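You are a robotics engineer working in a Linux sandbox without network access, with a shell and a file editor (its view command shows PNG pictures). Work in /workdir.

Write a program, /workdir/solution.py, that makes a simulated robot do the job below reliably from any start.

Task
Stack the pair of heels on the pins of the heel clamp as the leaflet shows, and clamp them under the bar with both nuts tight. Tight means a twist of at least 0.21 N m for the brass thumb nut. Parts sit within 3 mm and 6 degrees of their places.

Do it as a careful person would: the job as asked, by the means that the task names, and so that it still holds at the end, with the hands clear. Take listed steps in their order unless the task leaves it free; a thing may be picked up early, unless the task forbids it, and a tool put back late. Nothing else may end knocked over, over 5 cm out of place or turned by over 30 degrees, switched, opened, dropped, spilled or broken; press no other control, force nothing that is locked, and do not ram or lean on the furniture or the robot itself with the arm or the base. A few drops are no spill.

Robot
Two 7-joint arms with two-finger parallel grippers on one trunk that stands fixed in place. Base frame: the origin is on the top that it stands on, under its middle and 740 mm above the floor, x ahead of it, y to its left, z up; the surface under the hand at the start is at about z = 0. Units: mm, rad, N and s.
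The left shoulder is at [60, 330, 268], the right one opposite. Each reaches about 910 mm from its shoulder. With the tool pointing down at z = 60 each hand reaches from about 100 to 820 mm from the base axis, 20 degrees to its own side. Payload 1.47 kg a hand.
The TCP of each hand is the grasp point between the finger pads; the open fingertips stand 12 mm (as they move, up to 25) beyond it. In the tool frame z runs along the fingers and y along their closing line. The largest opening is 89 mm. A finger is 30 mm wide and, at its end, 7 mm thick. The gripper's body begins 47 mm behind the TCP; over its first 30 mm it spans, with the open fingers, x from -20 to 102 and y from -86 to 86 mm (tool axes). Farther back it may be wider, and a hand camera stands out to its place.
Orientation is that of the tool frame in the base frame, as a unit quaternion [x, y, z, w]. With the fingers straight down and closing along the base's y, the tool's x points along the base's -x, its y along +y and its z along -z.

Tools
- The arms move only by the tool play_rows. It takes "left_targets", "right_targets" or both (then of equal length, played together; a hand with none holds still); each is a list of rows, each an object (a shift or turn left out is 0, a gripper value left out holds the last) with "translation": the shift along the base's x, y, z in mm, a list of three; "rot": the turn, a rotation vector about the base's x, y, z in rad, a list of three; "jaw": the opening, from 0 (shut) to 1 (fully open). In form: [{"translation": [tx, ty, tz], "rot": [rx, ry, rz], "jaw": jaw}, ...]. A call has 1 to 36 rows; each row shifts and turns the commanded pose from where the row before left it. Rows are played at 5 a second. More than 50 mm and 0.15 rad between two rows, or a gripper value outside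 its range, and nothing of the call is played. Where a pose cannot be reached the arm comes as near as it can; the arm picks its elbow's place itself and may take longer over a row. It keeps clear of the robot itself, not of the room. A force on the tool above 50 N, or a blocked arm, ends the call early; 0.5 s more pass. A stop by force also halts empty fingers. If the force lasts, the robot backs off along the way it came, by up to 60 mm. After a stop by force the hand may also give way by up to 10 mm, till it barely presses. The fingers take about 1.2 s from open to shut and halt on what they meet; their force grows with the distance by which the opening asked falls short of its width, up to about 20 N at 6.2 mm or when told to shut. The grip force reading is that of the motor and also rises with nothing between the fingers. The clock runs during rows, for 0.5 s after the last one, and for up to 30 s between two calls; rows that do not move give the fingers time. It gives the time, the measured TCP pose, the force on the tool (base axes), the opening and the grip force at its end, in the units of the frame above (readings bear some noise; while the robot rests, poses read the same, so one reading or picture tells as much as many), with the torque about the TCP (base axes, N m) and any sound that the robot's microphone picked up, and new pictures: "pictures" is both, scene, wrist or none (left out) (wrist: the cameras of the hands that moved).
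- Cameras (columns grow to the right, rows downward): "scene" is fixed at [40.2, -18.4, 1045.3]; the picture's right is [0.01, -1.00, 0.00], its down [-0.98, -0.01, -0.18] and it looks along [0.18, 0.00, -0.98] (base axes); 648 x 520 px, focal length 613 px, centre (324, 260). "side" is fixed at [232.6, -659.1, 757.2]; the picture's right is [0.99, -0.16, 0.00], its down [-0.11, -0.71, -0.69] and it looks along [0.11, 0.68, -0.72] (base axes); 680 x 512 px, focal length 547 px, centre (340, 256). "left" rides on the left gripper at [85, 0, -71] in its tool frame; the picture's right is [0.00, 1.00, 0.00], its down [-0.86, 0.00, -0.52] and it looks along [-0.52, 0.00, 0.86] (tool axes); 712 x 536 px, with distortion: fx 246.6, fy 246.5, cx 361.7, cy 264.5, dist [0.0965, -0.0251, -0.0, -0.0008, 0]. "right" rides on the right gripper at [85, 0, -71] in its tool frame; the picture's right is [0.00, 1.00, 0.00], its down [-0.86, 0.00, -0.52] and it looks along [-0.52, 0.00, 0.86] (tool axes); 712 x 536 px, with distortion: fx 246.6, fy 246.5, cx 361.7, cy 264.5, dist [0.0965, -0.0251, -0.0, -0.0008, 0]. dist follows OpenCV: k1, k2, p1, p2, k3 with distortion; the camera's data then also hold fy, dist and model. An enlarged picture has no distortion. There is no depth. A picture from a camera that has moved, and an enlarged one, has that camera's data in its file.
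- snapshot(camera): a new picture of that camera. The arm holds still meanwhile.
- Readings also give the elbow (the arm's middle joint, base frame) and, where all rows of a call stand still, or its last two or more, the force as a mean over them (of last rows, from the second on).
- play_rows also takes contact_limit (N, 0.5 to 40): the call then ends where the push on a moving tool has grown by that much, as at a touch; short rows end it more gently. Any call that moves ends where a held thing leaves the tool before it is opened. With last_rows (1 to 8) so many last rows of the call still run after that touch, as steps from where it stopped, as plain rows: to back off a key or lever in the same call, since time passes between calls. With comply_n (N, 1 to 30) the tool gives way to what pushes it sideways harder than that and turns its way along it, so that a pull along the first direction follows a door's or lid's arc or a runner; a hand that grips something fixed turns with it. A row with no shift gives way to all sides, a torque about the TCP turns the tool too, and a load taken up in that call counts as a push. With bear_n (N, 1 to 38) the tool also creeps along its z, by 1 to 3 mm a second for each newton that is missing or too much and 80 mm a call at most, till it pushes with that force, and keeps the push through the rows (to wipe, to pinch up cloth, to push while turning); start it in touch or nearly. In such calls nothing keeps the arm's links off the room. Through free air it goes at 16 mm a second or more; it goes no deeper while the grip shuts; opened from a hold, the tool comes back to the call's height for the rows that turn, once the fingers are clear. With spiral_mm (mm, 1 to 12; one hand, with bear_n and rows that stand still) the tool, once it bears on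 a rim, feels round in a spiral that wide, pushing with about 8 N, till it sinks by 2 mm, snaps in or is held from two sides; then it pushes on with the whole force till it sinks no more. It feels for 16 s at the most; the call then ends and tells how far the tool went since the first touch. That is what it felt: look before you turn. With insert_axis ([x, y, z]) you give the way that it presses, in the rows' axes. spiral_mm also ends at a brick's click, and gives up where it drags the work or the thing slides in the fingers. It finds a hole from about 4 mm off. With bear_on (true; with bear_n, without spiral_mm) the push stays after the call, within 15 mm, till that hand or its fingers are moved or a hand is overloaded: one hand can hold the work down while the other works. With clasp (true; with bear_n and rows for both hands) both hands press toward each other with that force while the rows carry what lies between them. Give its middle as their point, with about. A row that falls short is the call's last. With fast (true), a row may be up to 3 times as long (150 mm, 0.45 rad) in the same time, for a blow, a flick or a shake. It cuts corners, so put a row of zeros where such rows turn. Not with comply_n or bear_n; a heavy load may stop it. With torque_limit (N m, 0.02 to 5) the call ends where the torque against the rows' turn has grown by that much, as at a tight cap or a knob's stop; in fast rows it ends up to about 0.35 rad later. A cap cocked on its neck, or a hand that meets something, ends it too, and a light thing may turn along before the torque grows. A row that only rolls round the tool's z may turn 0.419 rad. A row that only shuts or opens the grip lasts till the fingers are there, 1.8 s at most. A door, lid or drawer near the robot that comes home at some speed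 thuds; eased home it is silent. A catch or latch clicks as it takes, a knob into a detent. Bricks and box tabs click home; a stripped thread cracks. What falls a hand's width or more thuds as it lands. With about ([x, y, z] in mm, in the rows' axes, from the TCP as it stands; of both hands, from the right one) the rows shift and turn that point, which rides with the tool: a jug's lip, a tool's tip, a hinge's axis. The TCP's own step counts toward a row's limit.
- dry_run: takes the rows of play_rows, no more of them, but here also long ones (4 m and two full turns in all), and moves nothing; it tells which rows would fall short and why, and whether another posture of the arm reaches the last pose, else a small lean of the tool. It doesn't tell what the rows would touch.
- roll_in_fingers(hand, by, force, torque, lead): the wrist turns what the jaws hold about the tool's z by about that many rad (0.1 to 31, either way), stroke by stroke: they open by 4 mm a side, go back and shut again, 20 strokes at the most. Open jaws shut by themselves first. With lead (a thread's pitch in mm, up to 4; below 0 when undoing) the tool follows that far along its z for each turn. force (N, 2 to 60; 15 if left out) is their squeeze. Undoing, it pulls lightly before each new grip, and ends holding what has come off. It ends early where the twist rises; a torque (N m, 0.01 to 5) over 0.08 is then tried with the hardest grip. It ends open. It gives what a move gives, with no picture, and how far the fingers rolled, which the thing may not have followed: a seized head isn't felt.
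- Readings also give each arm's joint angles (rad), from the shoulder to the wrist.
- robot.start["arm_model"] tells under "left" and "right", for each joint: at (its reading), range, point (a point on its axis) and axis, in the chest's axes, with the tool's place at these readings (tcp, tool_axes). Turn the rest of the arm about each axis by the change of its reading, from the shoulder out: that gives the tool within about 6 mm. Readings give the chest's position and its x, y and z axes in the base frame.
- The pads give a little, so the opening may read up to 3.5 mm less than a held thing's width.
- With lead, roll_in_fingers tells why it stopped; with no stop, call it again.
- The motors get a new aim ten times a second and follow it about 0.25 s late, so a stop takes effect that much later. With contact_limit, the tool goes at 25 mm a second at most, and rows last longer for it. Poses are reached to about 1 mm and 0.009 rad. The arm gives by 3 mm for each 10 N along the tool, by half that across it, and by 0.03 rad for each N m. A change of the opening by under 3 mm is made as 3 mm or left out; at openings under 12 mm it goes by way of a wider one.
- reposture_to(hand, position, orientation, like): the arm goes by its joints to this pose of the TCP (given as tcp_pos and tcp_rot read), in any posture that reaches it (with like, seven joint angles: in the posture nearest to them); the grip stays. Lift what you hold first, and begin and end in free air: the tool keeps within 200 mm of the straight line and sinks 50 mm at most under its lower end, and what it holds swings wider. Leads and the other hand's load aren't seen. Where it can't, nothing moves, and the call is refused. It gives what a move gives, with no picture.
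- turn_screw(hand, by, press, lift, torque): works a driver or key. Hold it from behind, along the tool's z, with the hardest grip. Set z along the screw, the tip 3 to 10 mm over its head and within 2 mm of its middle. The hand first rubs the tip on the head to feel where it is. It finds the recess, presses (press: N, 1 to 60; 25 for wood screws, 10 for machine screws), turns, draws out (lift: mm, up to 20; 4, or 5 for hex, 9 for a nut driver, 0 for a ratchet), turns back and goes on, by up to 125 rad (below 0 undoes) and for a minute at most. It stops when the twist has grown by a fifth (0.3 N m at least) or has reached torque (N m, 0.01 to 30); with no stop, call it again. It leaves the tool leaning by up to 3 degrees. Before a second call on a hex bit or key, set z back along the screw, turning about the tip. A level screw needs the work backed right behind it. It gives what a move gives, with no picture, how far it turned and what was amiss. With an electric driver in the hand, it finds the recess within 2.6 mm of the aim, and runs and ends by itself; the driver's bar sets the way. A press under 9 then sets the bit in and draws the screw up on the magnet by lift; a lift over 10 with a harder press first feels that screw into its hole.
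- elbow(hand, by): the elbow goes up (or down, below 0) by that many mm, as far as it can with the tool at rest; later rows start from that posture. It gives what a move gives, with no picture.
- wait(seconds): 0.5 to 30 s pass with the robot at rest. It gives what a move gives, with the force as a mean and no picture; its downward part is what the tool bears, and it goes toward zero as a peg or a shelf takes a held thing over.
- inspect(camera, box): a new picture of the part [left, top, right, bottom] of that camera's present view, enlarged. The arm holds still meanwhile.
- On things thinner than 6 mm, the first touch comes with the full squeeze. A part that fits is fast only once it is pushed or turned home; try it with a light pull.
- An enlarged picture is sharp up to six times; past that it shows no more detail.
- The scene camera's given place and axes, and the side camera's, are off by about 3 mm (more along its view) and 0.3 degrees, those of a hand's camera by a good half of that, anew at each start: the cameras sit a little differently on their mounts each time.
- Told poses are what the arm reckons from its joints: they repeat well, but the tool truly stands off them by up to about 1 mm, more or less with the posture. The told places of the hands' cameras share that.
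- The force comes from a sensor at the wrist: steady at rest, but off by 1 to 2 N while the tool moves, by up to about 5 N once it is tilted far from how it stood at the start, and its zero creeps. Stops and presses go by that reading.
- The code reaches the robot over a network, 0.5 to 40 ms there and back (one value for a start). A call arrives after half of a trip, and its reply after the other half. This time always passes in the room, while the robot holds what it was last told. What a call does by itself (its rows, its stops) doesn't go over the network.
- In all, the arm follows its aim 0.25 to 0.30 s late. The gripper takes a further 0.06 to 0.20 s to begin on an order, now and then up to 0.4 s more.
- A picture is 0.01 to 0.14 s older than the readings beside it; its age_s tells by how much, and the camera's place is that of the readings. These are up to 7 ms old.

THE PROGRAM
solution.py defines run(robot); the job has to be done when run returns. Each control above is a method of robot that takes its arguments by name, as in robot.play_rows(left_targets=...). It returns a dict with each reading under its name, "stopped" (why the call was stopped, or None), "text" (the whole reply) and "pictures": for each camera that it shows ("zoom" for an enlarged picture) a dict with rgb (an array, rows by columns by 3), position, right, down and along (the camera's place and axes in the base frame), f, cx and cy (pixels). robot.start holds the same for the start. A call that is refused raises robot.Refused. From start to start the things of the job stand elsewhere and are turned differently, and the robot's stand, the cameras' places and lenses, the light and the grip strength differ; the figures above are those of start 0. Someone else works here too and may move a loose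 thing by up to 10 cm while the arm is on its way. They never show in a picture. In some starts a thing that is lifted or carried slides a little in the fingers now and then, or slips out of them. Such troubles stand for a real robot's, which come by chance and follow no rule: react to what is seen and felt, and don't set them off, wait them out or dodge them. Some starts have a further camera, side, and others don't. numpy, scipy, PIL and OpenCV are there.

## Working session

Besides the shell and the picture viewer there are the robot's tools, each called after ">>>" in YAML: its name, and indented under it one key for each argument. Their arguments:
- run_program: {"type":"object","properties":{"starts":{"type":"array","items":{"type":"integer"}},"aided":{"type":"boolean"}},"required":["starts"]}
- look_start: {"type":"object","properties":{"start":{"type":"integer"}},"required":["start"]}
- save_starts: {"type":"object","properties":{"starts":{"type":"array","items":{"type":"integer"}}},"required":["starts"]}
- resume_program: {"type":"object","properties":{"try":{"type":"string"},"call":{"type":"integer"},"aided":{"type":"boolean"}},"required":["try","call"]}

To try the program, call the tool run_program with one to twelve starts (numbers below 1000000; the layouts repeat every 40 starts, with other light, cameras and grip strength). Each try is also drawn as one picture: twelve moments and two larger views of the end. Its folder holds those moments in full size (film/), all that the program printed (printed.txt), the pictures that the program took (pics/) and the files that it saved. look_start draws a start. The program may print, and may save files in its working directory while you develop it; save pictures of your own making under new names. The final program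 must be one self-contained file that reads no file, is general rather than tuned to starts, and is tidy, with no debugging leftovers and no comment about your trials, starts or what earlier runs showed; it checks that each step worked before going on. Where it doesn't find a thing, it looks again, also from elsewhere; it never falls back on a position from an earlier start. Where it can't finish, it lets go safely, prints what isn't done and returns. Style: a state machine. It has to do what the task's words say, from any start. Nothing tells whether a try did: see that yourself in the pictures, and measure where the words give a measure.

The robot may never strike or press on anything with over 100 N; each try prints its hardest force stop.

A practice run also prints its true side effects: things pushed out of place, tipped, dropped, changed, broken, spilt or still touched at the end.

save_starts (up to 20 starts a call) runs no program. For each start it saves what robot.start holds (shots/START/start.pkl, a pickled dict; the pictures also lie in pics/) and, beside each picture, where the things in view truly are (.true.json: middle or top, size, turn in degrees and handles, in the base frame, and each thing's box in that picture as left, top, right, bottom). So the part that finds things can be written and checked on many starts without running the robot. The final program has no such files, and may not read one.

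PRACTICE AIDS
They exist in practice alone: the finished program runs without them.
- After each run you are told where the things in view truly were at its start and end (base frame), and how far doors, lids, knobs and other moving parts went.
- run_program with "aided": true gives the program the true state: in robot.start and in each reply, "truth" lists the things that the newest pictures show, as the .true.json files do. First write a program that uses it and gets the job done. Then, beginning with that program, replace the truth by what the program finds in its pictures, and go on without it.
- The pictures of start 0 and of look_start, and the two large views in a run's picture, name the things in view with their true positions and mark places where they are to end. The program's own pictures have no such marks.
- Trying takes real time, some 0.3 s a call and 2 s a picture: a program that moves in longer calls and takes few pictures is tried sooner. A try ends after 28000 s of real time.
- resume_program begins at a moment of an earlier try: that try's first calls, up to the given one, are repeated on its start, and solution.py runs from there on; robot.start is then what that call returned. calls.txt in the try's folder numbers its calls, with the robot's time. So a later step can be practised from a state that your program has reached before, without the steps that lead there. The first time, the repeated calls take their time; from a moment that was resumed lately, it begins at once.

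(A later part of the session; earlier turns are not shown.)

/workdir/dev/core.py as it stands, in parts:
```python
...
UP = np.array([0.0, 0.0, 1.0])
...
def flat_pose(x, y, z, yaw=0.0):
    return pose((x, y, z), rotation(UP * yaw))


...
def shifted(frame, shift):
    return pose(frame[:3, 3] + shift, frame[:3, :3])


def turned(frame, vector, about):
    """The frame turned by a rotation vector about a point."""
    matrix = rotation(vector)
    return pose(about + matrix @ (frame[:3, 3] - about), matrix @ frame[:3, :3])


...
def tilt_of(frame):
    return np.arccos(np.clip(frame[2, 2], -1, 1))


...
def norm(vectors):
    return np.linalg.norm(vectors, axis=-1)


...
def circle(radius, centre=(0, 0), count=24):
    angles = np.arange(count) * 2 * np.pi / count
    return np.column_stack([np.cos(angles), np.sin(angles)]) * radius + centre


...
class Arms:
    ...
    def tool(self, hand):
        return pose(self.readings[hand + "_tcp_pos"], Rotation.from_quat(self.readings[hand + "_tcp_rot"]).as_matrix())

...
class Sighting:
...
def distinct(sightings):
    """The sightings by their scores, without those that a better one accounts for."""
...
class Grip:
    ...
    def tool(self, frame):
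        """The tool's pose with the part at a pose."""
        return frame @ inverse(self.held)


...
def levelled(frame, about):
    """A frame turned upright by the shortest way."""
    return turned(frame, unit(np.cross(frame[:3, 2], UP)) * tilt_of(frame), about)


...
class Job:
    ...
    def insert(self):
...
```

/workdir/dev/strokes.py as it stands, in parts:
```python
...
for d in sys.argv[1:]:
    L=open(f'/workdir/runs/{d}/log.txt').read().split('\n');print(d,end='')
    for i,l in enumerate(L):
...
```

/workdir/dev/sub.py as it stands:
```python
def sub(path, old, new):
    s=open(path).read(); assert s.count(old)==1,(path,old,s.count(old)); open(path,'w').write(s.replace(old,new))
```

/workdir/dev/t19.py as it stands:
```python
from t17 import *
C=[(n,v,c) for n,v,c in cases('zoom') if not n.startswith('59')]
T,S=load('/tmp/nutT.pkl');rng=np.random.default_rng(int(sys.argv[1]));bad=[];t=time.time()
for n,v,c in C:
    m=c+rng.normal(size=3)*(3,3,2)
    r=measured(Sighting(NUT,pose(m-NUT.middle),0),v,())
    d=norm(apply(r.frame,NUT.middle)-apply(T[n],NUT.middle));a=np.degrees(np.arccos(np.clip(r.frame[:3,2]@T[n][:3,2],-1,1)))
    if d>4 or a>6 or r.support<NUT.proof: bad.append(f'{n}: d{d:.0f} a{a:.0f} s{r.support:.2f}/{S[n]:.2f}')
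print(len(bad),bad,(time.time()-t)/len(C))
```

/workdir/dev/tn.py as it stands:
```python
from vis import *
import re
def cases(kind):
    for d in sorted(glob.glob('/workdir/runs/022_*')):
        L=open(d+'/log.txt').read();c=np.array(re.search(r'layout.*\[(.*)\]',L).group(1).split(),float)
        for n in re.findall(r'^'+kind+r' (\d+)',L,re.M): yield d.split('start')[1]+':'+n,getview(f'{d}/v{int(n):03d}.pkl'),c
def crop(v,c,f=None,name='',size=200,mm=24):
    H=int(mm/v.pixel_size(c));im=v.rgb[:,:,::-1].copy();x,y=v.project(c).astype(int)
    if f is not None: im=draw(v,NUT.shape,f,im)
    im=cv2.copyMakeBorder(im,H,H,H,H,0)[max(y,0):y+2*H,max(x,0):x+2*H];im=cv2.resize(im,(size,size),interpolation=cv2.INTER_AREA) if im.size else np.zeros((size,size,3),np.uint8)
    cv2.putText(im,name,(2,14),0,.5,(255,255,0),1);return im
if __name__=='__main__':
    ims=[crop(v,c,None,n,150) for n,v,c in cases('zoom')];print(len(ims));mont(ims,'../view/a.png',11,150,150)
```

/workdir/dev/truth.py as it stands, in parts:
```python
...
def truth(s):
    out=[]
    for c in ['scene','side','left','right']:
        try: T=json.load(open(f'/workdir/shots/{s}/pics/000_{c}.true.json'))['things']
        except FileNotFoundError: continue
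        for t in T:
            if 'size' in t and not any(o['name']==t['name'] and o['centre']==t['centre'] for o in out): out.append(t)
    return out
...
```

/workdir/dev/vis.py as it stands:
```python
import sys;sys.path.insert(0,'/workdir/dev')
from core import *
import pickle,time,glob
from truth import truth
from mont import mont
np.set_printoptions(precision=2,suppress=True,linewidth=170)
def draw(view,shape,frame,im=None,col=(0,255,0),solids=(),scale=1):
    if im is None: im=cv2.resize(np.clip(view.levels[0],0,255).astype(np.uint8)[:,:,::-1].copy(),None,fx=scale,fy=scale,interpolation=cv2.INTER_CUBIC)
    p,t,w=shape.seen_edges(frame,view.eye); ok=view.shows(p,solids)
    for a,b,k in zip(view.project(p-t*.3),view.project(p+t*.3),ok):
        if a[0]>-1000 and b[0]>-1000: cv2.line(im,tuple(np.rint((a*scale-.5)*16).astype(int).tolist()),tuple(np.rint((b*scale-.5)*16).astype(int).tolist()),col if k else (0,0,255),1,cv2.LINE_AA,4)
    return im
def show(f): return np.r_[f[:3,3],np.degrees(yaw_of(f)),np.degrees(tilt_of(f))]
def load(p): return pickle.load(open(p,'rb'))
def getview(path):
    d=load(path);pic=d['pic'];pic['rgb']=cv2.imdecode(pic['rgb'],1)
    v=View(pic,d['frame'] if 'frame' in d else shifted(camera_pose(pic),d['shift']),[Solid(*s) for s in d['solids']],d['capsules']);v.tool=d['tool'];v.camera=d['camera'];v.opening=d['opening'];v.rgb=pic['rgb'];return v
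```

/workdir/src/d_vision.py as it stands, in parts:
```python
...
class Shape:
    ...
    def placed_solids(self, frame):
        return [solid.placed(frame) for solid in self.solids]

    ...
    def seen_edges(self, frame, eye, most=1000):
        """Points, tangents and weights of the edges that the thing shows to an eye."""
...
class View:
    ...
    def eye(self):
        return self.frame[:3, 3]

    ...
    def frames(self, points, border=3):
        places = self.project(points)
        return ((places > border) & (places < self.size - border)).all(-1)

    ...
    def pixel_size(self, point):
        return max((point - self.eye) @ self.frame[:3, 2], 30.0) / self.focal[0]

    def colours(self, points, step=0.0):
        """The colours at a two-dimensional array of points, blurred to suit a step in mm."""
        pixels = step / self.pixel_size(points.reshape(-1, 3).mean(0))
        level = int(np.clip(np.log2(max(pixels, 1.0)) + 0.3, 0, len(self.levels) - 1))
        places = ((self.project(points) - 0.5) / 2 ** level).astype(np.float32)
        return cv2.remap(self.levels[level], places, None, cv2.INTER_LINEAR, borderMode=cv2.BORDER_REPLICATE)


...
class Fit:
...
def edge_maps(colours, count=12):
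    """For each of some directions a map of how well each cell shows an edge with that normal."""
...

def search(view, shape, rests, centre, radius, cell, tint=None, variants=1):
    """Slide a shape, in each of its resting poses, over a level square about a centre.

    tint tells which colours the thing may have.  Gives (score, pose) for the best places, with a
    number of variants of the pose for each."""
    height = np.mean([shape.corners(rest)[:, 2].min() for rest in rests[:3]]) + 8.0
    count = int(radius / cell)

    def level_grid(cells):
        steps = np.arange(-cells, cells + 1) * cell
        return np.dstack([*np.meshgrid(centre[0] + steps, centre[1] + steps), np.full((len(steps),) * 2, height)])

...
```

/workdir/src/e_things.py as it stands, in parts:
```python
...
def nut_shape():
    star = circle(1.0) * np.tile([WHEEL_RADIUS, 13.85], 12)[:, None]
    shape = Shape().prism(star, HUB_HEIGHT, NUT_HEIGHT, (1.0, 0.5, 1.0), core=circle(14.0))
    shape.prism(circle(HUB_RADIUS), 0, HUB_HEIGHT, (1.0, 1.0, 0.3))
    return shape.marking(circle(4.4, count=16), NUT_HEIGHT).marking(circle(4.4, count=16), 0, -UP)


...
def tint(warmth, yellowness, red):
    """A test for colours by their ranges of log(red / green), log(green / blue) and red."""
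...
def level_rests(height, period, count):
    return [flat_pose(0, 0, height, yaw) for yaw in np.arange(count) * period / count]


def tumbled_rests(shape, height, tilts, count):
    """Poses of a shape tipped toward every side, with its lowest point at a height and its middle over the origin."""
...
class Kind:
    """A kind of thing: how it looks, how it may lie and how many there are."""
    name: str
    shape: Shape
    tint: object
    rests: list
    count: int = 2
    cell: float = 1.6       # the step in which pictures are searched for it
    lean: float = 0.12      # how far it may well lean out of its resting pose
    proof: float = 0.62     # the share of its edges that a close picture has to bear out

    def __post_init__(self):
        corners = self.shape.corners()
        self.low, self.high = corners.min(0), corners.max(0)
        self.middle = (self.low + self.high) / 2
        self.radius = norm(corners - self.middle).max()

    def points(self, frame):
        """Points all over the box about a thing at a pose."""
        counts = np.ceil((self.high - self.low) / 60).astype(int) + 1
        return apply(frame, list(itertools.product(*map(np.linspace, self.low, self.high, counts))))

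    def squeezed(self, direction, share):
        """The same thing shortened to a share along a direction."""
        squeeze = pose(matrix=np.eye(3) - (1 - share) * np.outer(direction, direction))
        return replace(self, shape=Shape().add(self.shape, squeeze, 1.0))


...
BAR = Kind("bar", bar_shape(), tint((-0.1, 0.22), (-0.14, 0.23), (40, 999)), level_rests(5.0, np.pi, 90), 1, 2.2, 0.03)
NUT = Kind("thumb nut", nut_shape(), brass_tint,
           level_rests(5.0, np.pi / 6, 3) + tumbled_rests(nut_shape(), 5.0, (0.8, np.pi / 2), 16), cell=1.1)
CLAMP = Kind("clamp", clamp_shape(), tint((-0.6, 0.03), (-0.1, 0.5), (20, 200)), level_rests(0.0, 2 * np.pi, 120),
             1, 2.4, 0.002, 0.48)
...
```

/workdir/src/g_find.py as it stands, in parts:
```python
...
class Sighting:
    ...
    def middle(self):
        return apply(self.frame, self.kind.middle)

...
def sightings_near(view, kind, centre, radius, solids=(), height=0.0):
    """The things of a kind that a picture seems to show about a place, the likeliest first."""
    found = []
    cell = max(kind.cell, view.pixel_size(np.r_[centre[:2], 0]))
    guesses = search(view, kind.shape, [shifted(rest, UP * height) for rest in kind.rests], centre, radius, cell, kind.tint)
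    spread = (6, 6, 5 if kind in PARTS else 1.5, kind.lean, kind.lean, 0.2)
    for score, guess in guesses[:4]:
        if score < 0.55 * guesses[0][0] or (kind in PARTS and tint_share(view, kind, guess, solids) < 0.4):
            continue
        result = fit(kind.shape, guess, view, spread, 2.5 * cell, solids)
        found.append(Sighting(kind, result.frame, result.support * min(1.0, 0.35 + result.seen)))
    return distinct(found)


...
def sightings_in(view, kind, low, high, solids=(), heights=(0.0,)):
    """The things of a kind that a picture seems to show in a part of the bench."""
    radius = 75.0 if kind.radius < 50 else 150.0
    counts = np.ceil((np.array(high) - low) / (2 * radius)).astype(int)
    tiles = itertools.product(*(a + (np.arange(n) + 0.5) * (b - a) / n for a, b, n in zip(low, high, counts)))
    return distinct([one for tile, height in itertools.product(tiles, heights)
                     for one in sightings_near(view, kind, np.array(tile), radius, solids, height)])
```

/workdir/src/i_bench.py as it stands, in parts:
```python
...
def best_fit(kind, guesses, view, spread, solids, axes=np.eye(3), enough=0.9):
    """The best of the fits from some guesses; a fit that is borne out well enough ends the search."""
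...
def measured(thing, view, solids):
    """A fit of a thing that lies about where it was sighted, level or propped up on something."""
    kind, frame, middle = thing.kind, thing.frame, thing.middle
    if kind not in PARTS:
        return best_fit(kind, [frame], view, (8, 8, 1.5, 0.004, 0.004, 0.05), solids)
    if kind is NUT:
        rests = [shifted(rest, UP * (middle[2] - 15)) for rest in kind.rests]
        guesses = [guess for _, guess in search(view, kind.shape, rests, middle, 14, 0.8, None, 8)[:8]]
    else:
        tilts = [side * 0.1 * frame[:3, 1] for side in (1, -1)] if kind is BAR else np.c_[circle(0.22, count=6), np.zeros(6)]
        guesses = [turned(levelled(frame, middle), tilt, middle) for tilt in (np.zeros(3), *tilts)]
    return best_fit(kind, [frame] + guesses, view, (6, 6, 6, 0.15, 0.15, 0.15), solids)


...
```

```bash
cd /workdir && cp src/d_vision.py /tmp/d_vision_old.py && python3 - <<'EOF'
p='/workdir/src/d_vision.py';s=open(p).read()
i=s.index('def search(view')
s=s[:i]+'''def level_grid(centre, cell, count):
    steps = np.arange(-count, count + 1) * cell
    return np.dstack([*np.meshgrid(centre[0] + steps, centre[1] + steps), np.full((len(steps),) * 2, centre[2])])


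def cells_behind(view, points, centre, cell):
    """Where on a level grid about a centre some points appear, in cells."""
    rays = points - view.eye
    return (view.eye + rays * (centre[2] - view.eye[2]) / rays[:, 2:] - centre)[:, :2] / cell


def edge_scores(view, kind, rests, centre, cell, count):
    """For each resting pose and each cell of a grid: how well the picture shows a thing's edges there."""
    outlines = []
    for rest in rests:
        points, tangents, weights = kind.shape.seen_edges(shifted(rest, (*centre[:2], 0)), view.eye, 100)
        normals = np.cross(tangents, points - view.eye)
        outlines.append((cells_behind(view, points, centre, cell), np.arctan2(normals[:, 1], normals[:, 0]), weights))
    half = int(min(max(np.abs(cells).max() for cells, _, _ in outlines), 150)) + 1
    ground = level_grid(centre, cell, count + half)
    maps = edge_maps(view.colours(ground, cell)) * view.frames(ground)
    windows = np.lib.stride_tricks.sliding_window_view(maps, (2 * count + 1,) * 2, axis=(1, 2))
    for cells, angles, weights in outlines:
        columns, rows = np.clip(np.rint(cells).astype(int) + half, 0, 2 * half).T
        shares = windows[np.rint(angles * len(maps) / np.pi).astype(int) % len(maps), rows, columns]
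        yield np.tensordot((weights / weights.sum()).astype(np.float32), shares, 1)


def silhouette_scores(view, kind, rests, centre, cell, count):
    """Like edge_scores: how well a thing's colour fills its silhouette there, and nothing round that."""
    half = int(2 * kind.radius / cell)
    ground = level_grid(centre, cell, count + half)
    matches = (kind.tint(view.colours(ground, cell)) & view.frames(ground)).astype(np.float32)
    for rest in rests:
        inside = np.zeros((2 * half + 1,) * 2, np.float32)
        for solid in kind.shape.placed_solids(shifted(rest, (*centre[:2], 0))):
            corners = np.rint(16 * (cells_behind(view, solid.corners, centre, cell) + half)).astype(np.int32)
            cv2.fillConvexPoly(inside, cv2.convexHull(corners), 1.0, shift=4)
        about = cv2.dilate(inside, np.ones((int(4.5 / cell) * 2 + 1,) * 2))
        within, near = (cv2.matchTemplate(matches, area, cv2.TM_CCORR) for area in (inside, about))
        yield within / (inside.sum() + near - within)


def search(view, kind, centre, radius, cell, height=0.0, variants=1):
    """Slide a kind of thing, in each of its resting poses raised by a height, over a square about a centre.

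    Gives (score, pose) for the best places, with a number of variants of the pose for each."""
    rests = [shifted(rest, UP * height) for rest in kind.rests]
    centre, count = np.r_[centre[:2], rests[0][2, 3] + 8.0], int(radius / cell)
    grid = level_grid(centre, cell, count)
    allowed = view.frames(grid).astype(np.float32)
    if kind.tint is not None:
        matches = kind.tint(view.colours(grid, cell)).astype(np.float32)
        allowed *= np.clip(2.5 * cv2.blur(matches, (max(int(16 / cell), 1),) * 2), 0, 1)
    if allowed.max() < 0.9:
        return []
    scores = np.array(list(kind.scores(view, kind, rests, centre, cell, count))) * allowed
    best = scores.max(0)
    found = []
    for row, column in zip(*np.nonzero((best == cv2.dilate(best, np.ones((int(24 / cell),) * 2))) & (best > 0.15))):
        near = np.s_[max(row - 3, 0):row + 4, max(column - 3, 0):column + 4]
        near_scores = scores[:, *near].reshape(len(rests), -1)
        for k in np.argsort(-near_scores.max(1))[:variants]:
            x, y, _ = grid[near].reshape(-1, 3)[near_scores[k].argmax()]
            found.append((near_scores[k].max(), shifted(rests[k], (x, y, 0))))
    return sorted(found, key=lambda item: -item[0])
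'''
open(p,'w').write(s)
import sys; sys.path.insert(0,'/workdir/dev')
from sub import sub
E='/workdir/src/e_things.py';G='/workdir/src/g_find.py';B='/workdir/src/i_bench.py'
sub(E,'''    proof: float = 0.62     # the share of its edges that a close picture has to bear out
''','''    proof: float = 0.62     # the share of its edges that a close picture has to bear out
    scores: object = edge_scores        # how places in a picture are rated for it
''')
sub(E,'''           level_rests(5.0, np.pi / 6, 3) + tumbled_rests(nut_shape(), 5.0, (0.8, np.pi / 2), 16), cell=1.1)''','''           level_rests(5.0, np.pi / 6, 3) + tumbled_rests(nut_shape(), 2.0, (0.8, np.pi / 2), 32),
           cell=1.1, scores=silhouette_scores)''')
sub(G,'''search(view, kind.shape, [shifted(rest, UP * height) for rest in kind.rests], centre, radius, cell, kind.tint)''','''search(view, kind, centre, radius, cell, height)''')
sub(B,'''        rests = [shifted(rest, UP * (middle[2] - 15)) for rest in kind.rests]
        guesses = [guess for _, guess in search(view, kind.shape, rests, middle, 14, 0.8, None, 8)[:8]]
''','''        guesses = [guess for _, guess in search(view, kind, middle, 14, 1.0, middle[2] - 15, 8)[:8]]
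''')
EOF
./build.sh dev/rec.py src/z_run.py; cd dev; cat > t30.py <<'EOF'
from vis import *
import re,os
def wides(d):
    L=open(d+'/log.txt').read()
    L=L[:L.index('== choose')] if '== choose' in L else L
    used=[int(n) for n in re.findall(r' v\[(\d+)\]',L)]
    for n in range(7,max(used)+2):
        if n not in used and os.path.exists(f'{d}/v{n:03d}.pkl'): yield n,getview(f'{d}/v{n:03d}.pkl')
runs=sorted(glob.glob('/workdir/runs/012_*')+glob.glob('/workdir/runs/023_*'))[int(sys.argv[1])::2]
for d in runs:
    s=int(d.split('start')[1]);nuts=[np.array(t['centre']) for t in truth(s%40) if 'nut' in t['name']]
    L=f'{s}: '
    for n,v in wides(d):
        if v.pixel_size(v.eye*(1,1,0))<.5:continue
        c=v.tool[:2,3];t=time.time()
        S=sightings_in(v,NUT,(50,c[1]-200),(500,c[1]+200))
        L+=f' v{n}({time.time()-t:.1f}s) '+' '.join(f"{'T' if min([norm((x.middle-m)[:2]) for m in nuts]+[99])<12 else 'f'}{x.score:.2f}/{np.degrees(tilt_of(x.frame)):.0f}" for x in S[:5])
    print(L,len(nuts),flush=True)
EOF
(python3 t30.py 0 & python3 t30.py 1; wait)
```

```text
11:  v7(1.8s) T0.48/39 T0.46/40 f0.41/84 f0.41/86 f0.34/49 v16(0.4s) T0.85/2 v18(0.4s)  2
16:  v7(2.0s) T0.60/37 T0.50/83 f0.31/4 f0.31/42 f0.22/87 v14(1.9s) T0.81/1 T0.39/36 f0.33/44 v17(0.1s)  2
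24:  v7(2.1s) T0.51/52 T0.45/87 f0.41/94 f0.31/45 f0.28/45 v14(0.4s) T0.51/47 v21(0.1s)  2
22:  v7(1.9s) T0.80/48 T0.44/41 f0.35/46 f0.33/44 f0.31/40 v15(1.0s) T0.50/48 f0.31/81 f0.28/42 f0.23/47 v24(1.4s) f0.28/45 f0.25/46 f0.24/48 f0.21/46 f0.21/47 2
4:  v7(2.2s) T0.51/45 T0.50/49 f0.37/96 f0.30/45 f0.29/46 v14(2.4s) f0.55/93 T0.52/46 f0.34/74 f0.33/94 f0.31/44 v22(0.1s)  2
26:  v7(2.8s) T0.67/35 T0.52/49 f0.49/89 f0.44/91 f0.43/43 v15(1.2s) T0.47/46 f0.45/85 f0.23/85 v21(0.6s) f0.27/47 f0.16/42 2
9:  v7(2.6s) T0.79/88 T0.51/43 f0.34/42 f0.34/3 f0.33/49 v16(1.7s) f0.58/47 f0.50/47 f0.44/47 f0.38/92 f0.38/87 v25(0.4s) f0.27/3 f0.22/1 f0.22/48 2
121:  v7(1.5s) T0.51/41 T0.51/46 f0.30/91 f0.26/47 f0.26/46 v21(0.4s)  2
7:  v7(2.3s) T0.51/47 f0.51/48 T0.50/39 f0.45/95 f0.42/54 v14(2.5s) T0.85/1 f0.30/44 f0.28/87 f0.28/89 f0.26/46 v19(2.7s) f0.54/46 f0.30/82 f0.29/45 f0.26/44 f0.24/46 2
120:  v23(0.8s) f0.21/45 f0.18/84 2
125:  v7(2.2s) T0.66/39 T0.63/34 f0.35/41 f0.34/49 f0.33/2 v22(0.1s)  2
122:  v15(1.7s) f0.53/48 f0.27/46 f0.19/88 f0.17/45 v20(0.3s) f0.22/93 2
130:  v20(0.6s) f0.29/46 f0.23/45 2
136:  v17(0.1s)  2
134:  v7(2.0s) T0.80/3 T0.49/41 f0.38/91 f0.34/45 f0.34/3 v23(0.1s)  2
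137:  v20(0.8s) f0.45/52 f0.22/89 2
156:  v21(0.1s)  2
154:  v7(2.2s) T0.49/47 f0.48/79 T0.46/46 f0.44/82 f0.38/94 v18(0.1s)  2
```

```bash
cd /workdir/dev; cat > t31.py <<'EOF'
from tn import *
import os
from dataclasses import replace
def wides(d):
    L=open(d+'/log.txt').read()
    L=L[:L.index('== choose')] if '== choose' in L else L
    used=[int(n) for n in re.findall(r' v\[(\d+)\]',L)]
    for n in range(7,max(used)+2):
        if n not in used and os.path.exists(f'{d}/v{n:03d}.pkl'): yield n,getview(f'{d}/v{n:03d}.pkl')
Y=float(sys.argv[1])
F=replace(NUT,rests=NUT.rests[3:],tint=lambda c:tint((0,.6),(Y,9),(25,999))(c)|(c[...,0]>241))
def cands(v,low,high):
    radius=75.;counts=np.ceil((np.array(high)-low)/(2*radius)).astype(int)
    tiles=itertools.product(*(a+(np.arange(n)+.5)*(b-a)/n for a,b,n in zip(low,high,counts)))
    return distinct([Sighting(NUT,g,s) for t in tiles for s,g in search(v,F,np.array(t),radius,max(1.1,v.pixel_size(np.r_[t,0])))[:4]])
L=''
for n,v,c in cases('wide'):
    if n.startswith('59'):continue
    S=cands(v,c[:2]-140,c[:2]+140)
    L+=f' | {n} '+' '.join(f"{'T' if norm((x.middle-c)[:2])<12 else 'f'}{x.score:.2f}" for x in S[:3])
print(Y,L)
for d in sorted(glob.glob('/workdir/runs/012_*')):
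    s=int(d.split('start')[1]);nuts=[np.array(t['centre']) for t in truth(s%40) if 'nut' in t['name']]
    L=f'{Y} {s}: '
    for n,v in wides(d):
        if v.pixel_size(v.eye*(1,1,0))<.5:continue
        c=v.tool[:2,3];t=time.time()
        S=cands(v,(50,c[1]-200),(500,c[1]+200))
        L+=f' v{n} '+' '.join(f"{'T' if min([norm((x.middle-m)[:2]) for m in nuts]+[99])<12 else 'f'}{x.score:.2f}" for x in S[:3])
    print(L,flush=True)
EOF
(python3 t31.py 0.7 > /tmp/o1 & python3 t31.py 0.85 > /tmp/o2; wait); cat /tmp/o1 /tmp/o2
```

```text
0.7  | 13:7 T0.88 f0.79 f0.67 | 13:9 f0.94 f0.71 f0.69 | 13:11 f0.88 T0.72 f0.68 | 19:7 f0.95 T0.87 | 19:9 f0.94 T0.86 f0.59 | 19:11 f0.91 T0.82 f0.73 | 22:7 T0.90 f0.81 f0.71 | 22:9 T0.93 f0.79 f0.71 | 22:11 T0.93 f0.92 f0.71 | 23:7 T0.89 f0.79 f0.76 | 23:9 f0.92 T0.89 | 23:11 f0.91 T0.90 | 31:7 f0.84 T0.83 | 31:9 f0.92 T0.82 | 31:11 f0.84 T0.82 | 38:7 T0.73 | 38:9 T0.91 | 38:11 T0.91 | 49:7 T0.89 f0.83 f0.67 | 49:9 f0.92 T0.70 f0.69 | 49:11 f0.81 T0.68 f0.67 | 62:7 T0.91 f0.52 f0.19 | 62:9 T0.91 f0.61 f0.59 | 62:11 T0.92 f0.91 f0.39 | 78:7 T0.45 | 78:9 T0.91 | 78:11 T0.93 | 8:7 f0.89 T0.87 f0.70 | 8:9 T0.89 f0.87 f0.73 | 8:11 f0.94 T0.91 f0.69 | 9:7 T0.90 f0.82 f0.73 | 9:9 f0.92 T0.72 f0.67 | 9:11 f0.80 f0.71 f0.69
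0.7 11:  v7 T0.90 T0.79 f0.67 v16 T0.82 T0.39 v18 
0.7 16:  v7 T0.95 T0.75 f0.68 v14 T0.93 T0.91 f0.16 v17 
0.7 22:  v7 T0.88 T0.81 f0.70 v15 T0.92 v24 f0.68 f0.67 f0.32
0.7 24:  v7 T0.91 T0.82 f0.69 v14 T0.88 f0.16 v21 
0.7 26:  v7 T0.80 T0.80 f0.70 v15 T0.90 T0.56 f0.25 v21 
0.7 4:  v7 T0.83 T0.79 f0.69 v14 T0.87 f0.52 f0.30 v22 
0.7 7:  v7 T0.82 T0.79 f0.72 v14 T0.91 f0.74 f0.72 v19 f0.72 f0.72 f0.72
0.7 9:  v7 T0.89 T0.83 f0.71 v16 f0.67 f0.67 f0.64 v25 f0.70 f0.65 f0.63
0.85  | 13:7 f0.80 T0.79 f0.68 | 13:9 f0.92 f0.69 f0.68 | 13:11 f0.89 f0.70 f0.67 | 19:7 f0.92 T0.84 | 19:9 f0.92 T0.84 f0.59 | 19:11 f0.87 T0.78 f0.73 | 22:7 T0.87 f0.81 f0.71 | 22:9 T0.92 f0.78 f0.71 | 22:11 T0.91 f0.83 f0.71 | 23:7 T0.90 f0.77 f0.76 | 23:9 T0.89 f0.88 | 23:11 T0.86 f0.86 | 31:7 f0.83 T0.77 | 31:9 f0.91 T0.82 | 31:11 f0.79 T0.78 | 38:7 T0.64 | 38:9 T0.88 | 38:11 T0.88 | 49:7 f0.81 T0.81 f0.70 | 49:9 f0.88 f0.71 f0.67 | 49:11 f0.79 f0.71 f0.68 | 62:7 T0.90 f0.40 f0.15 | 62:9 T0.93 f0.49 f0.24 | 62:11 T0.91 f0.91 f0.28 | 78:7 T0.35 | 78:9 T0.88 | 78:11 T0.88 | 8:7 f0.87 T0.87 f0.70 | 8:9 f0.89 T0.89 f0.73 | 8:11 f0.95 T0.89 f0.69 | 9:7 T0.83 f0.82 f0.73 | 9:9 f0.91 f0.70 f0.69 | 9:11 f0.78 f0.71 f0.69
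0.85 11:  v7 T0.91 T0.82 f0.72 v16 T0.84 T0.39 v18 
0.85 16:  v7 T0.93 T0.77 f0.68 v14 T0.92 T0.90 v17 
0.85 22:  v7 T0.84 T0.81 f0.71 v15 T0.92 v24 f0.68 f0.67 f0.32
0.85 24:  v7 T0.88 T0.79 f0.69 v14 T0.90 v21 
0.85 26:  v7 T0.82 T0.78 f0.70 v15 T0.91 T0.53 f0.25 v21 
0.85 4:  v7 T0.81 T0.80 f0.70 v14 T0.91 f0.52 f0.30 v22 
0.85 7:  v7 T0.80 T0.80 f0.72 v14 T0.94 f0.76 f0.72 v19 f0.72 f0.72 f0.72
0.85 9:  v7 T0.84 T0.82 f0.71 v16 f0.67 f0.67 f0.64 v25 f0.70 f0.65 f0.65
```

```bash
cd /workdir && python3 - <<'EOF'
import sys; sys.path.insert(0,'/workdir/dev')
from sub import sub
E='/workdir/src/e_things.py';G='/workdir/src/g_find.py';B='/workdir/src/i_bench.py';D='/workdir/src/d_vision.py'
sub(E,'''NUT = Kind("thumb nut", nut_shape(), brass_tint,
           level_rests(5.0, np.pi / 6, 3) + tumbled_rests(nut_shape(), 2.0, (0.8, np.pi / 2), 32),
           cell=1.1, scores=silhouette_scores)''','''NUT = Kind("thumb nut", nut_shape(), brass_tint, level_rests(5.0, np.pi / 6, 3), cell=1.1)
FALLEN_NUT = replace(NUT, rests=tumbled_rests(NUT.shape, 0.0, (0.8, np.pi / 2), 32), scores=silhouette_scores)''')
sub(D,'''yield within / (inside.sum() + near - within)''','''yield within / (inside.sum() + 2.5 * (near - within))''')
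sub(G,'''    return distinct(found)
''','''    if kind is NUT:     # however it lies, it shows as a patch of brass
        found += [Sighting(kind, guess, score - 0.15) for score, guess in search(view, FALLEN_NUT, centre, radius, cell, height)]
    return distinct(found)
''')
sub(B,'''    if kind is NUT:
        guesses = [guess for _, guess in search(view, kind, middle, 14, 1.0, middle[2] - 15, 8)[:8]]
    else:
        tilts = [side * 0.1 * frame[:3, 1] for side in (1, -1)] if kind is BAR else np.c_[circle(0.22, count=6), np.zeros(6)]
        guesses = [turned(levelled(frame, middle), tilt, middle) for tilt in (np.zeros(3), *tilts)]
    return best_fit(kind, [frame] + guesses, view, (6, 6, 6, 0.15, 0.15, 0.15), solids)
''','''    spread = (6, 6, 6, 0.15, 0.15, 0.15)
    if kind is NUT:
        guesses = [guess for model, count in ((NUT, 3), (FALLEN_NUT, 8))
                   for _, guess in search(view, model, middle, 14, 0.9, middle[2] - 14, count)[:count]]
        frame = best_fit(kind, [frame] + guesses, view, spread, solids).frame
        guesses = [frame @ flat_pose(0, 0, 0, way * np.pi / 18) for way in (1, -1)]
    else:
        tilts = [side * 0.1 * frame[:3, 1] for side in (1, -1)] if kind is BAR else np.c_[circle(0.22, count=6), np.zeros(6)]
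        guesses = [turned(levelled(frame, middle), tilt, middle) for tilt in (np.zeros(3), *tilts)]
    return best_fit(kind, [frame] + guesses, view, spread, solids)
''')
EOF
./build.sh dev/rec.py src/z_run.py; cd dev; cat > t32.py <<'EOF'
from tn import *
L=''
for n,v,c in cases('wide'):
    if n.startswith('59'):continue
    S=sightings_in(v,NUT,c[:2]-140,c[:2]+140)
    L+=f' | {n} '+' '.join(f"{'T' if norm((x.middle-c)[:2])<12 else 'f'}{x.score:.2f}" for x in S[:4])
print(L)
EOF
(python3 t32.py; python3 t19.py 0 ) > /tmp/o1 & (python3 t30.py 0; python3 t30.py 1) > /tmp/o2; wait; cat /tmp/o1 /tmp/o2
```

```text
 | 13:7 f0.85 T0.73 f0.39 f0.31 | 13:9 f0.86 T0.65 f0.47 f0.37 | 13:11 f0.87 T0.62 f0.32 f0.30 | 19:7 f0.87 T0.67 | 19:9 f0.84 T0.63 f0.20 f0.16 | 19:11 f0.96 T0.67 f0.43 f0.33 | 22:7 f0.88 T0.75 f0.52 f0.42 | 22:9 f0.93 T0.71 f0.40 f0.33 | 22:11 f0.87 T0.72 f0.45 f0.43 | 23:7 f0.97 T0.74 f0.42 f0.34 | 23:9 f0.83 T0.70 | 23:11 f0.93 T0.71 | 31:7 f0.90 T0.73 | 31:9 f0.85 T0.64 | 31:11 f0.97 T0.67 | 38:7 T0.60 | 38:9 T0.72 | 38:11 T0.72 | 49:7 f0.90 T0.72 f0.41 f0.40 | 49:9 f0.92 T0.59 f0.45 f0.37 | 49:11 f0.81 T0.57 f0.30 f0.27 | 62:7 f0.86 T0.73 f0.14 | 62:9 f0.93 T0.69 f0.23 | 62:11 f0.82 T0.69 f0.07 | 78:7 T0.50 f0.13 | 78:9 T0.75 f0.40 f0.38 f0.37 | 78:11 T0.73 f0.37 f0.04 f0.03 | 8:7 f0.81 T0.70 f0.39 f0.33 | 8:9 f0.82 T0.68 f0.44 f0.39 | 8:11 f0.79 T0.75 f0.41 f0.37 | 9:7 f0.92 T0.75 f0.48 f0.40 | 9:9 f0.90 T0.61 f0.39 f0.35 | 9:11 f0.76 T0.58 f0.41 f0.37
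2 ['22:10: d4 a86 s0.40/0.87', '22:12: d4 a95 s0.38/0.76'] 1.5036514889110217
11:  v7(3.1s) T0.90/8 T0.83/6 f0.45/3 f0.40/2 f0.39/3 v16(0.7s) T0.47/46 T0.23/90 f0.01/90 f0.00/90 v18(0.7s) f0.08/90 2
22:  v7(2.6s) T0.80/3 T0.73/46 f0.51/0 f0.41/46 f0.39/46 v15(1.2s) T0.86/1 f0.39/46 f0.30/46 f0.29/46 v24(1.6s) f0.34/46 f0.32/90 f0.31/90 f0.30/46 f0.29/46 2
26:  v7(3.3s) T0.90/8 T0.81/2 f0.48/1 f0.40/46 f0.38/46 v15(1.6s) T0.86/2 f0.22/90 f0.11/90 f0.06/90 f0.04/90 v21(0.8s) f0.31/46 f0.31/90 f0.28/90 2
7:  v7(2.4s) T0.90/1 T0.87/9 f0.42/46 f0.40/46 f0.38/8 v14(2.6s) T0.85/1 f0.41/46 f0.38/46 f0.38/90 f0.37/46 v19(2.8s) f0.46/90 f0.39/46 f0.38/2 f0.38/90 f0.37/2 2
120:  v23(1.1s) f0.35/46 f0.31/46 2
122:  v15(2.4s) f0.39/46 f0.32/46 f0.31/46 f0.24/46 f0.14/90 v20(0.6s) f0.31/90 2
130:  v20(0.8s) f0.34/46 f0.34/46 2
136:  v17(0.2s)  2
154:  v7(2.6s) T0.90/1 T0.88/1 f0.43/3 f0.43/90 f0.38/46 v18(0.2s)  2
16:  v7(2.8s) T0.76/46 T0.75/5 f0.50/2 f0.42/3 f0.40/90 v14(2.1s) T0.82/1 T0.81/1 f0.13/46 f0.05/90 f0.03/90 v17(0.2s)  2
24:  v7(2.3s) T0.93/9 T0.89/1 f0.40/46 f0.39/46 f0.32/4 v14(0.5s) T0.89/1 f0.04/90 f0.02/90 v21(0.2s)  2
4:  v7(2.4s) T0.92/8 T0.91/8 f0.48/5 f0.46/1 f0.38/46 v14(3.3s) T0.89/2 f0.38/46 f0.34/90 f0.33/2 f0.32/46 v22(0.2s)  2
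9:  v7(3.0s) T0.92/2 T0.73/90 f0.50/3 f0.44/3 f0.43/90 v16(2.3s) f0.35/90 f0.35/46 f0.32/46 f0.31/1 f0.30/90 v25(0.6s) f0.31/46 f0.30/46 f0.29/90 2
121:  v7(1.9s) T0.88/0 T0.86/7 f0.31/46 f0.30/46 f0.30/46 v21(0.5s)  2
125:  v7(2.1s) T0.89/7 T0.78/1 f0.48/1 f0.40/1 f0.39/46 v22(0.2s)  2
134:  v7(2.0s) T0.99/0 T0.78/1 f0.40/5 f0.36/1 f0.35/1 v23(0.2s)  2
137:  v20(0.9s) f0.37/90 f0.31/46 2
156:  v21(0.2s)  2
```

```bash
cd /workdir && cat dev/t8.py dev/all8.sh; sed -n 45,82p src/b_solid.py; sed -n 150,298p src/c_arm.py
```

```text
from tw import *
class R: Refused=Exception
def truthframe(k,F,t,boards):
    """rough true pose; tilted parts lean on the nearest board edge"""
    if not t['tilt']: return F
    mid=np.array(t['centre']);tl=np.radians(t['tilt'])
    b=min(boards,key=lambda b:norm(b.middle-mid));loc=apply(inverse(b.frame),mid)[:2];g=np.abs(loc)-b.kind.high[:2];ax=g.argmax();out=b.frame[:3,ax]*np.sign(loc[ax])
    G=turned(F,np.cross(UP,out)*tl,apply(F,k.middle));return shifted(G,UP*(0.2-k.shape.corners(G)[:,2].min())) if k is not BAR else shifted(F,UP*(8-F[2,3]))
def setup(s):
    W,X=world(s);r=R();r.start=load(f'shots/{s}/start.pkl');J=Job(r);A=J.arms;B=J.bench
    t=[t for n,F,t in X if 'leaf' in n][0];A.room.solids=[leaflet_solid(t['centre'][0]-96.5,t['centre'][1])];B.middle=t['centre'][1]
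    for h in HANDS:A.readings[h+'_joint angles']=PARKED
    A.room.take_in(np.array([F[:3,3] for k,F,t in W]),200)
    boards=[Sighting(BOARDS[0 if 'lift' in n else 1],F@flat_pose(0,0,0,np.pi/2),1) for n,F,t in X if 'board' in n]
    B.things=boards+[Sighting(k,truthframe(k,F,t,boards),1) for k,F,t in W];return J
if __name__=='__main__':
  for s in (map(int,sys.argv[2:]) if len(sys.argv)>2 else range(int(sys.argv[1]),40,2)):
    J=setup(s);B=J.bench;A=J.arms;L=f'{s}';t0=time.time()
    for _ in range(16):
        kind,seats=B.next_step()
        if kind is None or not B.sighted(kind):break
        for J.aside,J.part in itertools.product((False,True),B.sighted(kind)):
            J.plan=J.plan_aside() if J.aside else J.plan_mounting()
            if J.plan:break
        p=J.plan
        if not p: L+=f' NONE({kind.name}{J.part.middle.round()})';B.things.remove(J.part);B.mounted.append((kind,seats[0]));continue
        B.things.remove(J.part)
        pl=plan_placing(A.room,p.hand,kind,p.grip,resting_goals(J.part,p.grip,B.free_spots(J.part)) if J.aside else J.seat_goals(),B.solids(),p.run.last)
        L+=f' {p.hand[0]}{p.grip.cost:.1f}/{p.cost:.1f}'
        if J.aside: L+=f'ASIDE{J.part.middle[:2].round()}>{show(pl.goal).round()}';J.part.frame=levelled(pl.goal,apply(pl.goal,kind.middle));B.things.append(J.part)
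        else: B.mounted.append((kind,min(seats,key=lambda seat: apart(B.clamp.frame@seat,pl.goal)[0])))
    print(L,f'({time.time()-t0:.0f}s)',flush=True)
cd /workdir; (timeout 570 python3 dev/t8.py 0 > /tmp/p0.txt & timeout 570 python3 dev/t8.py 1 > /tmp/p1.txt; wait); cat /tmp/p0.txt /tmp/p1.txt | sort -n | grep 'NONE\|ASIDE' | sed 's/ [lr]0.[07]\/[0-3].[0-9]\b/ ./g; s/  */ /g' | cut -c1-330; cat /tmp/p0.txt /tmp/p1.txt | wc -l
    u, v, w = b - a, d - c, a - c
    uu, vv, uv, uw, vw = (np.einsum("...k,...k", x, y)
                          for x, y in ((u, u), (v, v), (u, v), (u, w), (v, w)))
    s = np.clip((uv * vw - vv * uw) / (uu * vv - uv * uv + 1e-6), 0, 1)
    t = np.clip((uv * s + vw) / (vv + 1e-6), 0, 1)
    s = np.clip((uv * t - uw) / (uu + 1e-6), 0, 1)
    return norm(w + s[..., None] * u - t[..., None] * v)


# --------------------------------------------------------------------------- the gripper

FULL_OPENING = 89.0


def tip_depth(opening):
    """How far the fingertips stand beyond the TCP; the fingers swing on 55 mm links."""
    return np.sqrt(55.0 ** 2 - (opening / 2 - 9.0) ** 2) - 30.0


def finger_solids(opening):
    """Both fingers with their links and the gripper's body, in the tool frame."""
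    half, tip = opening / 2, tip_depth(opening)
    solids = [Solid(rectangle(-28, 28, -55, 55), -120, -46)]
    for side in (1, -1):
        for half_x, inner, outer, bottom, top in ((15, 0, 7, tip - 42, tip), (10, 0, 15, tip - 50, tip - 10),
                                                  (14, 2, 24, -50, tip - 34), (10, 14, 46, -60, tip - 46)):
            low, high = sorted((side * (half + inner), side * (half + outer)))
            solids.append(Solid(rectangle(-half_x, half_x, low, high), bottom, top))
    return solids


def finger_points(opening):
    """Points on the skin of the fingers, in the tool frame."""
    half, tip = opening / 2, tip_depth(opening)
    rings = ((13, 0, 0), (13, 7, 0), (15, 0, 2), (15, 7, 2), (15, 7, 8), (15, 0, 10), (10, 15, 10), (15, 7, 22),
             (10, 15, 24), (13, 24, 36), (10, 44, 62))
    return np.array([(x, side * (half + out), tip - up) for side in (1, -1) for half_x, out, up in rings
                     for x in np.linspace(-half_x, half_x, 5)])
        """Widen the room to the left, to places that are known to be free."""
        self.high[1] = max(self.high[1], points[:, 1].max() + margin)


@dataclass
class Run:
    """A way of running through some poses: its cost and its first and last postures."""
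    cost: float
    first: np.ndarray
    last: np.ndarray


def crowding(gaps):
    return np.maximum(30 - gaps, 0) / 15 + 99 * (gaps < LEAST_GAP)


class Planner:
    """Postures and routes for one arm, with the other arm at rest."""

    def __init__(self, hand, room, other_joints, load=np.zeros((0, 3))):
        """load: points of what the hand holds, in the tool frame."""
        self.hand, self.room = hand, room
        ends = arm_capsules(OTHER[hand], other_joints)
        self.fixed = (np.vstack([ends[0], TRUNK_A]), np.vstack([ends[1], TRUNK_B]),
                      np.r_[CAPSULE_R + np.where(CAPSULE_LINK < 2, 0, 20), TRUNK_R + 3])
        self.tips = box_points((-15, -52, 0), (15, 52, 25))
        self.load = load

    def clearance(self, joints, travelling=False):
        """The least gap to the robot itself and to the room, for each posture."""
        a, b = arm_capsules(self.hand, joints)
        i, j = SELF_PAIRS
        gaps = [(segment_distance(a[:, i], b[:, i], a[:, j], b[:, j]) - CAPSULE_R[i] - CAPSULE_R[j]).min(1)]
        moving = CAPSULE_LINK > 1
        a_moving, b_moving, radii = a[:, moving], b[:, moving], CAPSULE_R[moving]
        to_fixed = segment_distance(a_moving[:, :, None], b_moving[:, :, None], *self.fixed[:2])
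        gaps.append((to_fixed - radii[:, None] - self.fixed[2]).min((1, 2)))
        body = slice(None, None if travelling else -1)
        points = np.concatenate([a_moving[:, body], b_moving[:, body], (a_moving + b_moving)[:, body] / 2], 1)
        radii = np.tile(radii[body], 3)
        inside = np.minimum(points - self.room.low, self.room.high - points).min(2)
        gaps.append((inside - radii).min(1) + 8)
        gaps += [(solid.gap(points) - radii).min(1) for solid in self.room.solids]
        gaps += [100 * np.abs(joints - posture).max(1) for posture in self.room.refused[self.hand]]
        origins, axes = link_frames(joints)
        carried = np.vstack([self.tips, self.load])
        carried = ((carried * MIRROR[self.hand]) @ np.swapaxes(axes[:, 7], 1, 2) + origins[:, 7:]) * MIRROR[self.hand]
        if travelling:
            gaps.append(carried[..., 2].min(1) - TRAVEL_HEIGHT + 8)
            gaps += [solid.gap(carried).min(1) for solid in self.room.solids]
        if len(self.load):
            own, load = CAPSULE_LINK < 4, carried[:, len(self.tips):, None]
            gaps.append((segment_distance(load, load, a[:, None, own], b[:, None, own]) - CAPSULE_R[own]).min((1, 2)))
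            gaps.append((segment_distance(load, load, *self.fixed[:2]) - self.fixed[2]).min((1, 2)))
        return np.min(gaps, 0)

    def runs(self, poses, near=None):
        """The best ways of running through poses, each a small step from the one before.

        Gives their costs, their postures at each pose, and their least gaps up to each pose."""
        joints = postures(self.hand, poses[0])
        costs = awkwardness(joints)
        if near is not None:
            costs = costs + 0.15 * np.abs(joints - near).max(1) + 0.02 * np.abs(joints - near).sum(1)
        order = np.argsort(costs)
        kept = order[np.sort(np.unique(np.round(joints[order] / 0.3), axis=0, return_index=True)[1])][:60]
        if not len(kept):
            return costs, np.zeros((0, len(poses), 7)), np.zeros((0, len(poses)))
        gaps = self.clearance(joints[kept])
        best = np.argsort(costs[kept] + crowding(gaps))[:10]
        ways, gaps = [joints[kept][best]], [gaps[best]]
        for step in poses[1:]:
            joints, reached = follow(self.hand, ways[-1], step) if gaps[-1].max() >= LEAST_GAP else (ways[-1], False)
            ways.append(joints)
            fine = reached & in_range(joints)
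            gaps.append(np.where(fine, np.minimum(gaps[-1], self.clearance(joints) if fine.any() else 0), 0))
        return costs[kept][best], np.stack(ways, 1), np.stack(gaps, 1)

    def run(self, poses, near=None):
        """The best way through poses in straight lines, or None where there is none."""
        steps = poses[:1] + [step for one, two in zip(poses, poses[1:]) for step in between(one, two, 35, 0.25)]
        costs, ways, gaps = self.runs(steps, near)
        if not (gaps[:, -1] >= LEAST_GAP).any():
            return None
        costs = costs + crowding(gaps[:, -1])
        return Run(costs.min(), ways[costs.argmin(), 0], ways[costs.argmin(), -1])

    def is_free(self, start, end, least):
        """Whether the straight way in joint space is clear; least(posture) gives the gap needed."""
        joints = np.linspace(start, end, int(np.abs(end - start).max() / 0.05) + 2)
        return bool((self.clearance(joints, travelling=True) >= least(joints)).all())

    def route(self, start, goal):
        """Postures through which the arm gets from start to goal, or None."""
        ends = np.array([start, goal])
        end_gaps = self.clearance(ends, travelling=True)
        if end_gaps[1] < 0:
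            return None

        def least(joints):
            away = np.abs(joints[:, None] - ends).max(2)
            return np.minimum((np.minimum(end_gaps, 9) - 2 + 25 * np.maximum(away - 0.25, 0)).min(1), 18)

        if self.is_free(start, goal, least):
            return [goal]
        random = np.random.default_rng(0)
        trees = [[(start, None)], [(goal, None)]]
        for attempt in range(500):
            spread = np.array([0.5, 0.3, 0.3, 0.4, 0.5, 0.4, 1.0]) * (0.3 + attempt / 200)
            via = start + (goal - start) * random.uniform(0, 1, 7) ** random.choice([0.3, 1, 3])
            via = np.clip(via + spread * random.normal(size=7), JOINT_LOW, JOINT_HIGH)
            if self.clearance(via[None], travelling=True)[0] < 22:
                continue
            nearest = [min(tree, key=lambda node: norm(node[0] - via)) for tree in trees]
            joined = [self.is_free(node[0], via, least) for node in nearest]
            if all(joined):
                way = ancestors(nearest[0])[::-1] + [via] + ancestors(nearest[1])
                return self.tightened(way, least)[1:]
            for tree, node, free in zip(trees, nearest, joined):
                if free:
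                    tree.append((via, node))
        return None

    def tightened(self, way, least):
        """A route with needless postures dropped and the others drawn toward their neighbours."""
        k = 1
        while k < len(way) - 1:
            if self.is_free(way[k - 1], way[k + 1], least):
                del way[k]
                continue
            for joint, share in itertools.product(range(7), (1.0, 0.5)):
                via = way[k].copy()
                via[joint] += share * ((way[k - 1][joint] + way[k + 1][joint]) / 2 - via[joint])
                if self.is_free(way[k - 1], via, least) and self.is_free(via, way[k + 1], least):
                    way[k] = via
            k += 1
        return way

    def legs(self, start, end):
        """A straight way in joint space, cut so that the tool runs fairly straight on each leg."""
        path = link_frames(np.linspace(start, end, 15))[0][:, 7]
        bulge = segment_distance(path, path, path[0], path[-1]).max()
        if bulge < 110 and path[:, 2].min() > min(path[0, 2], path[-1, 2]) - 25:
            return [end]
        return self.legs(start, (start + end) / 2) + self.legs((start + end) / 2, end)


def ancestors(node):
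    return [] if node is None else [node[0]] + ancestors(node[1])
```

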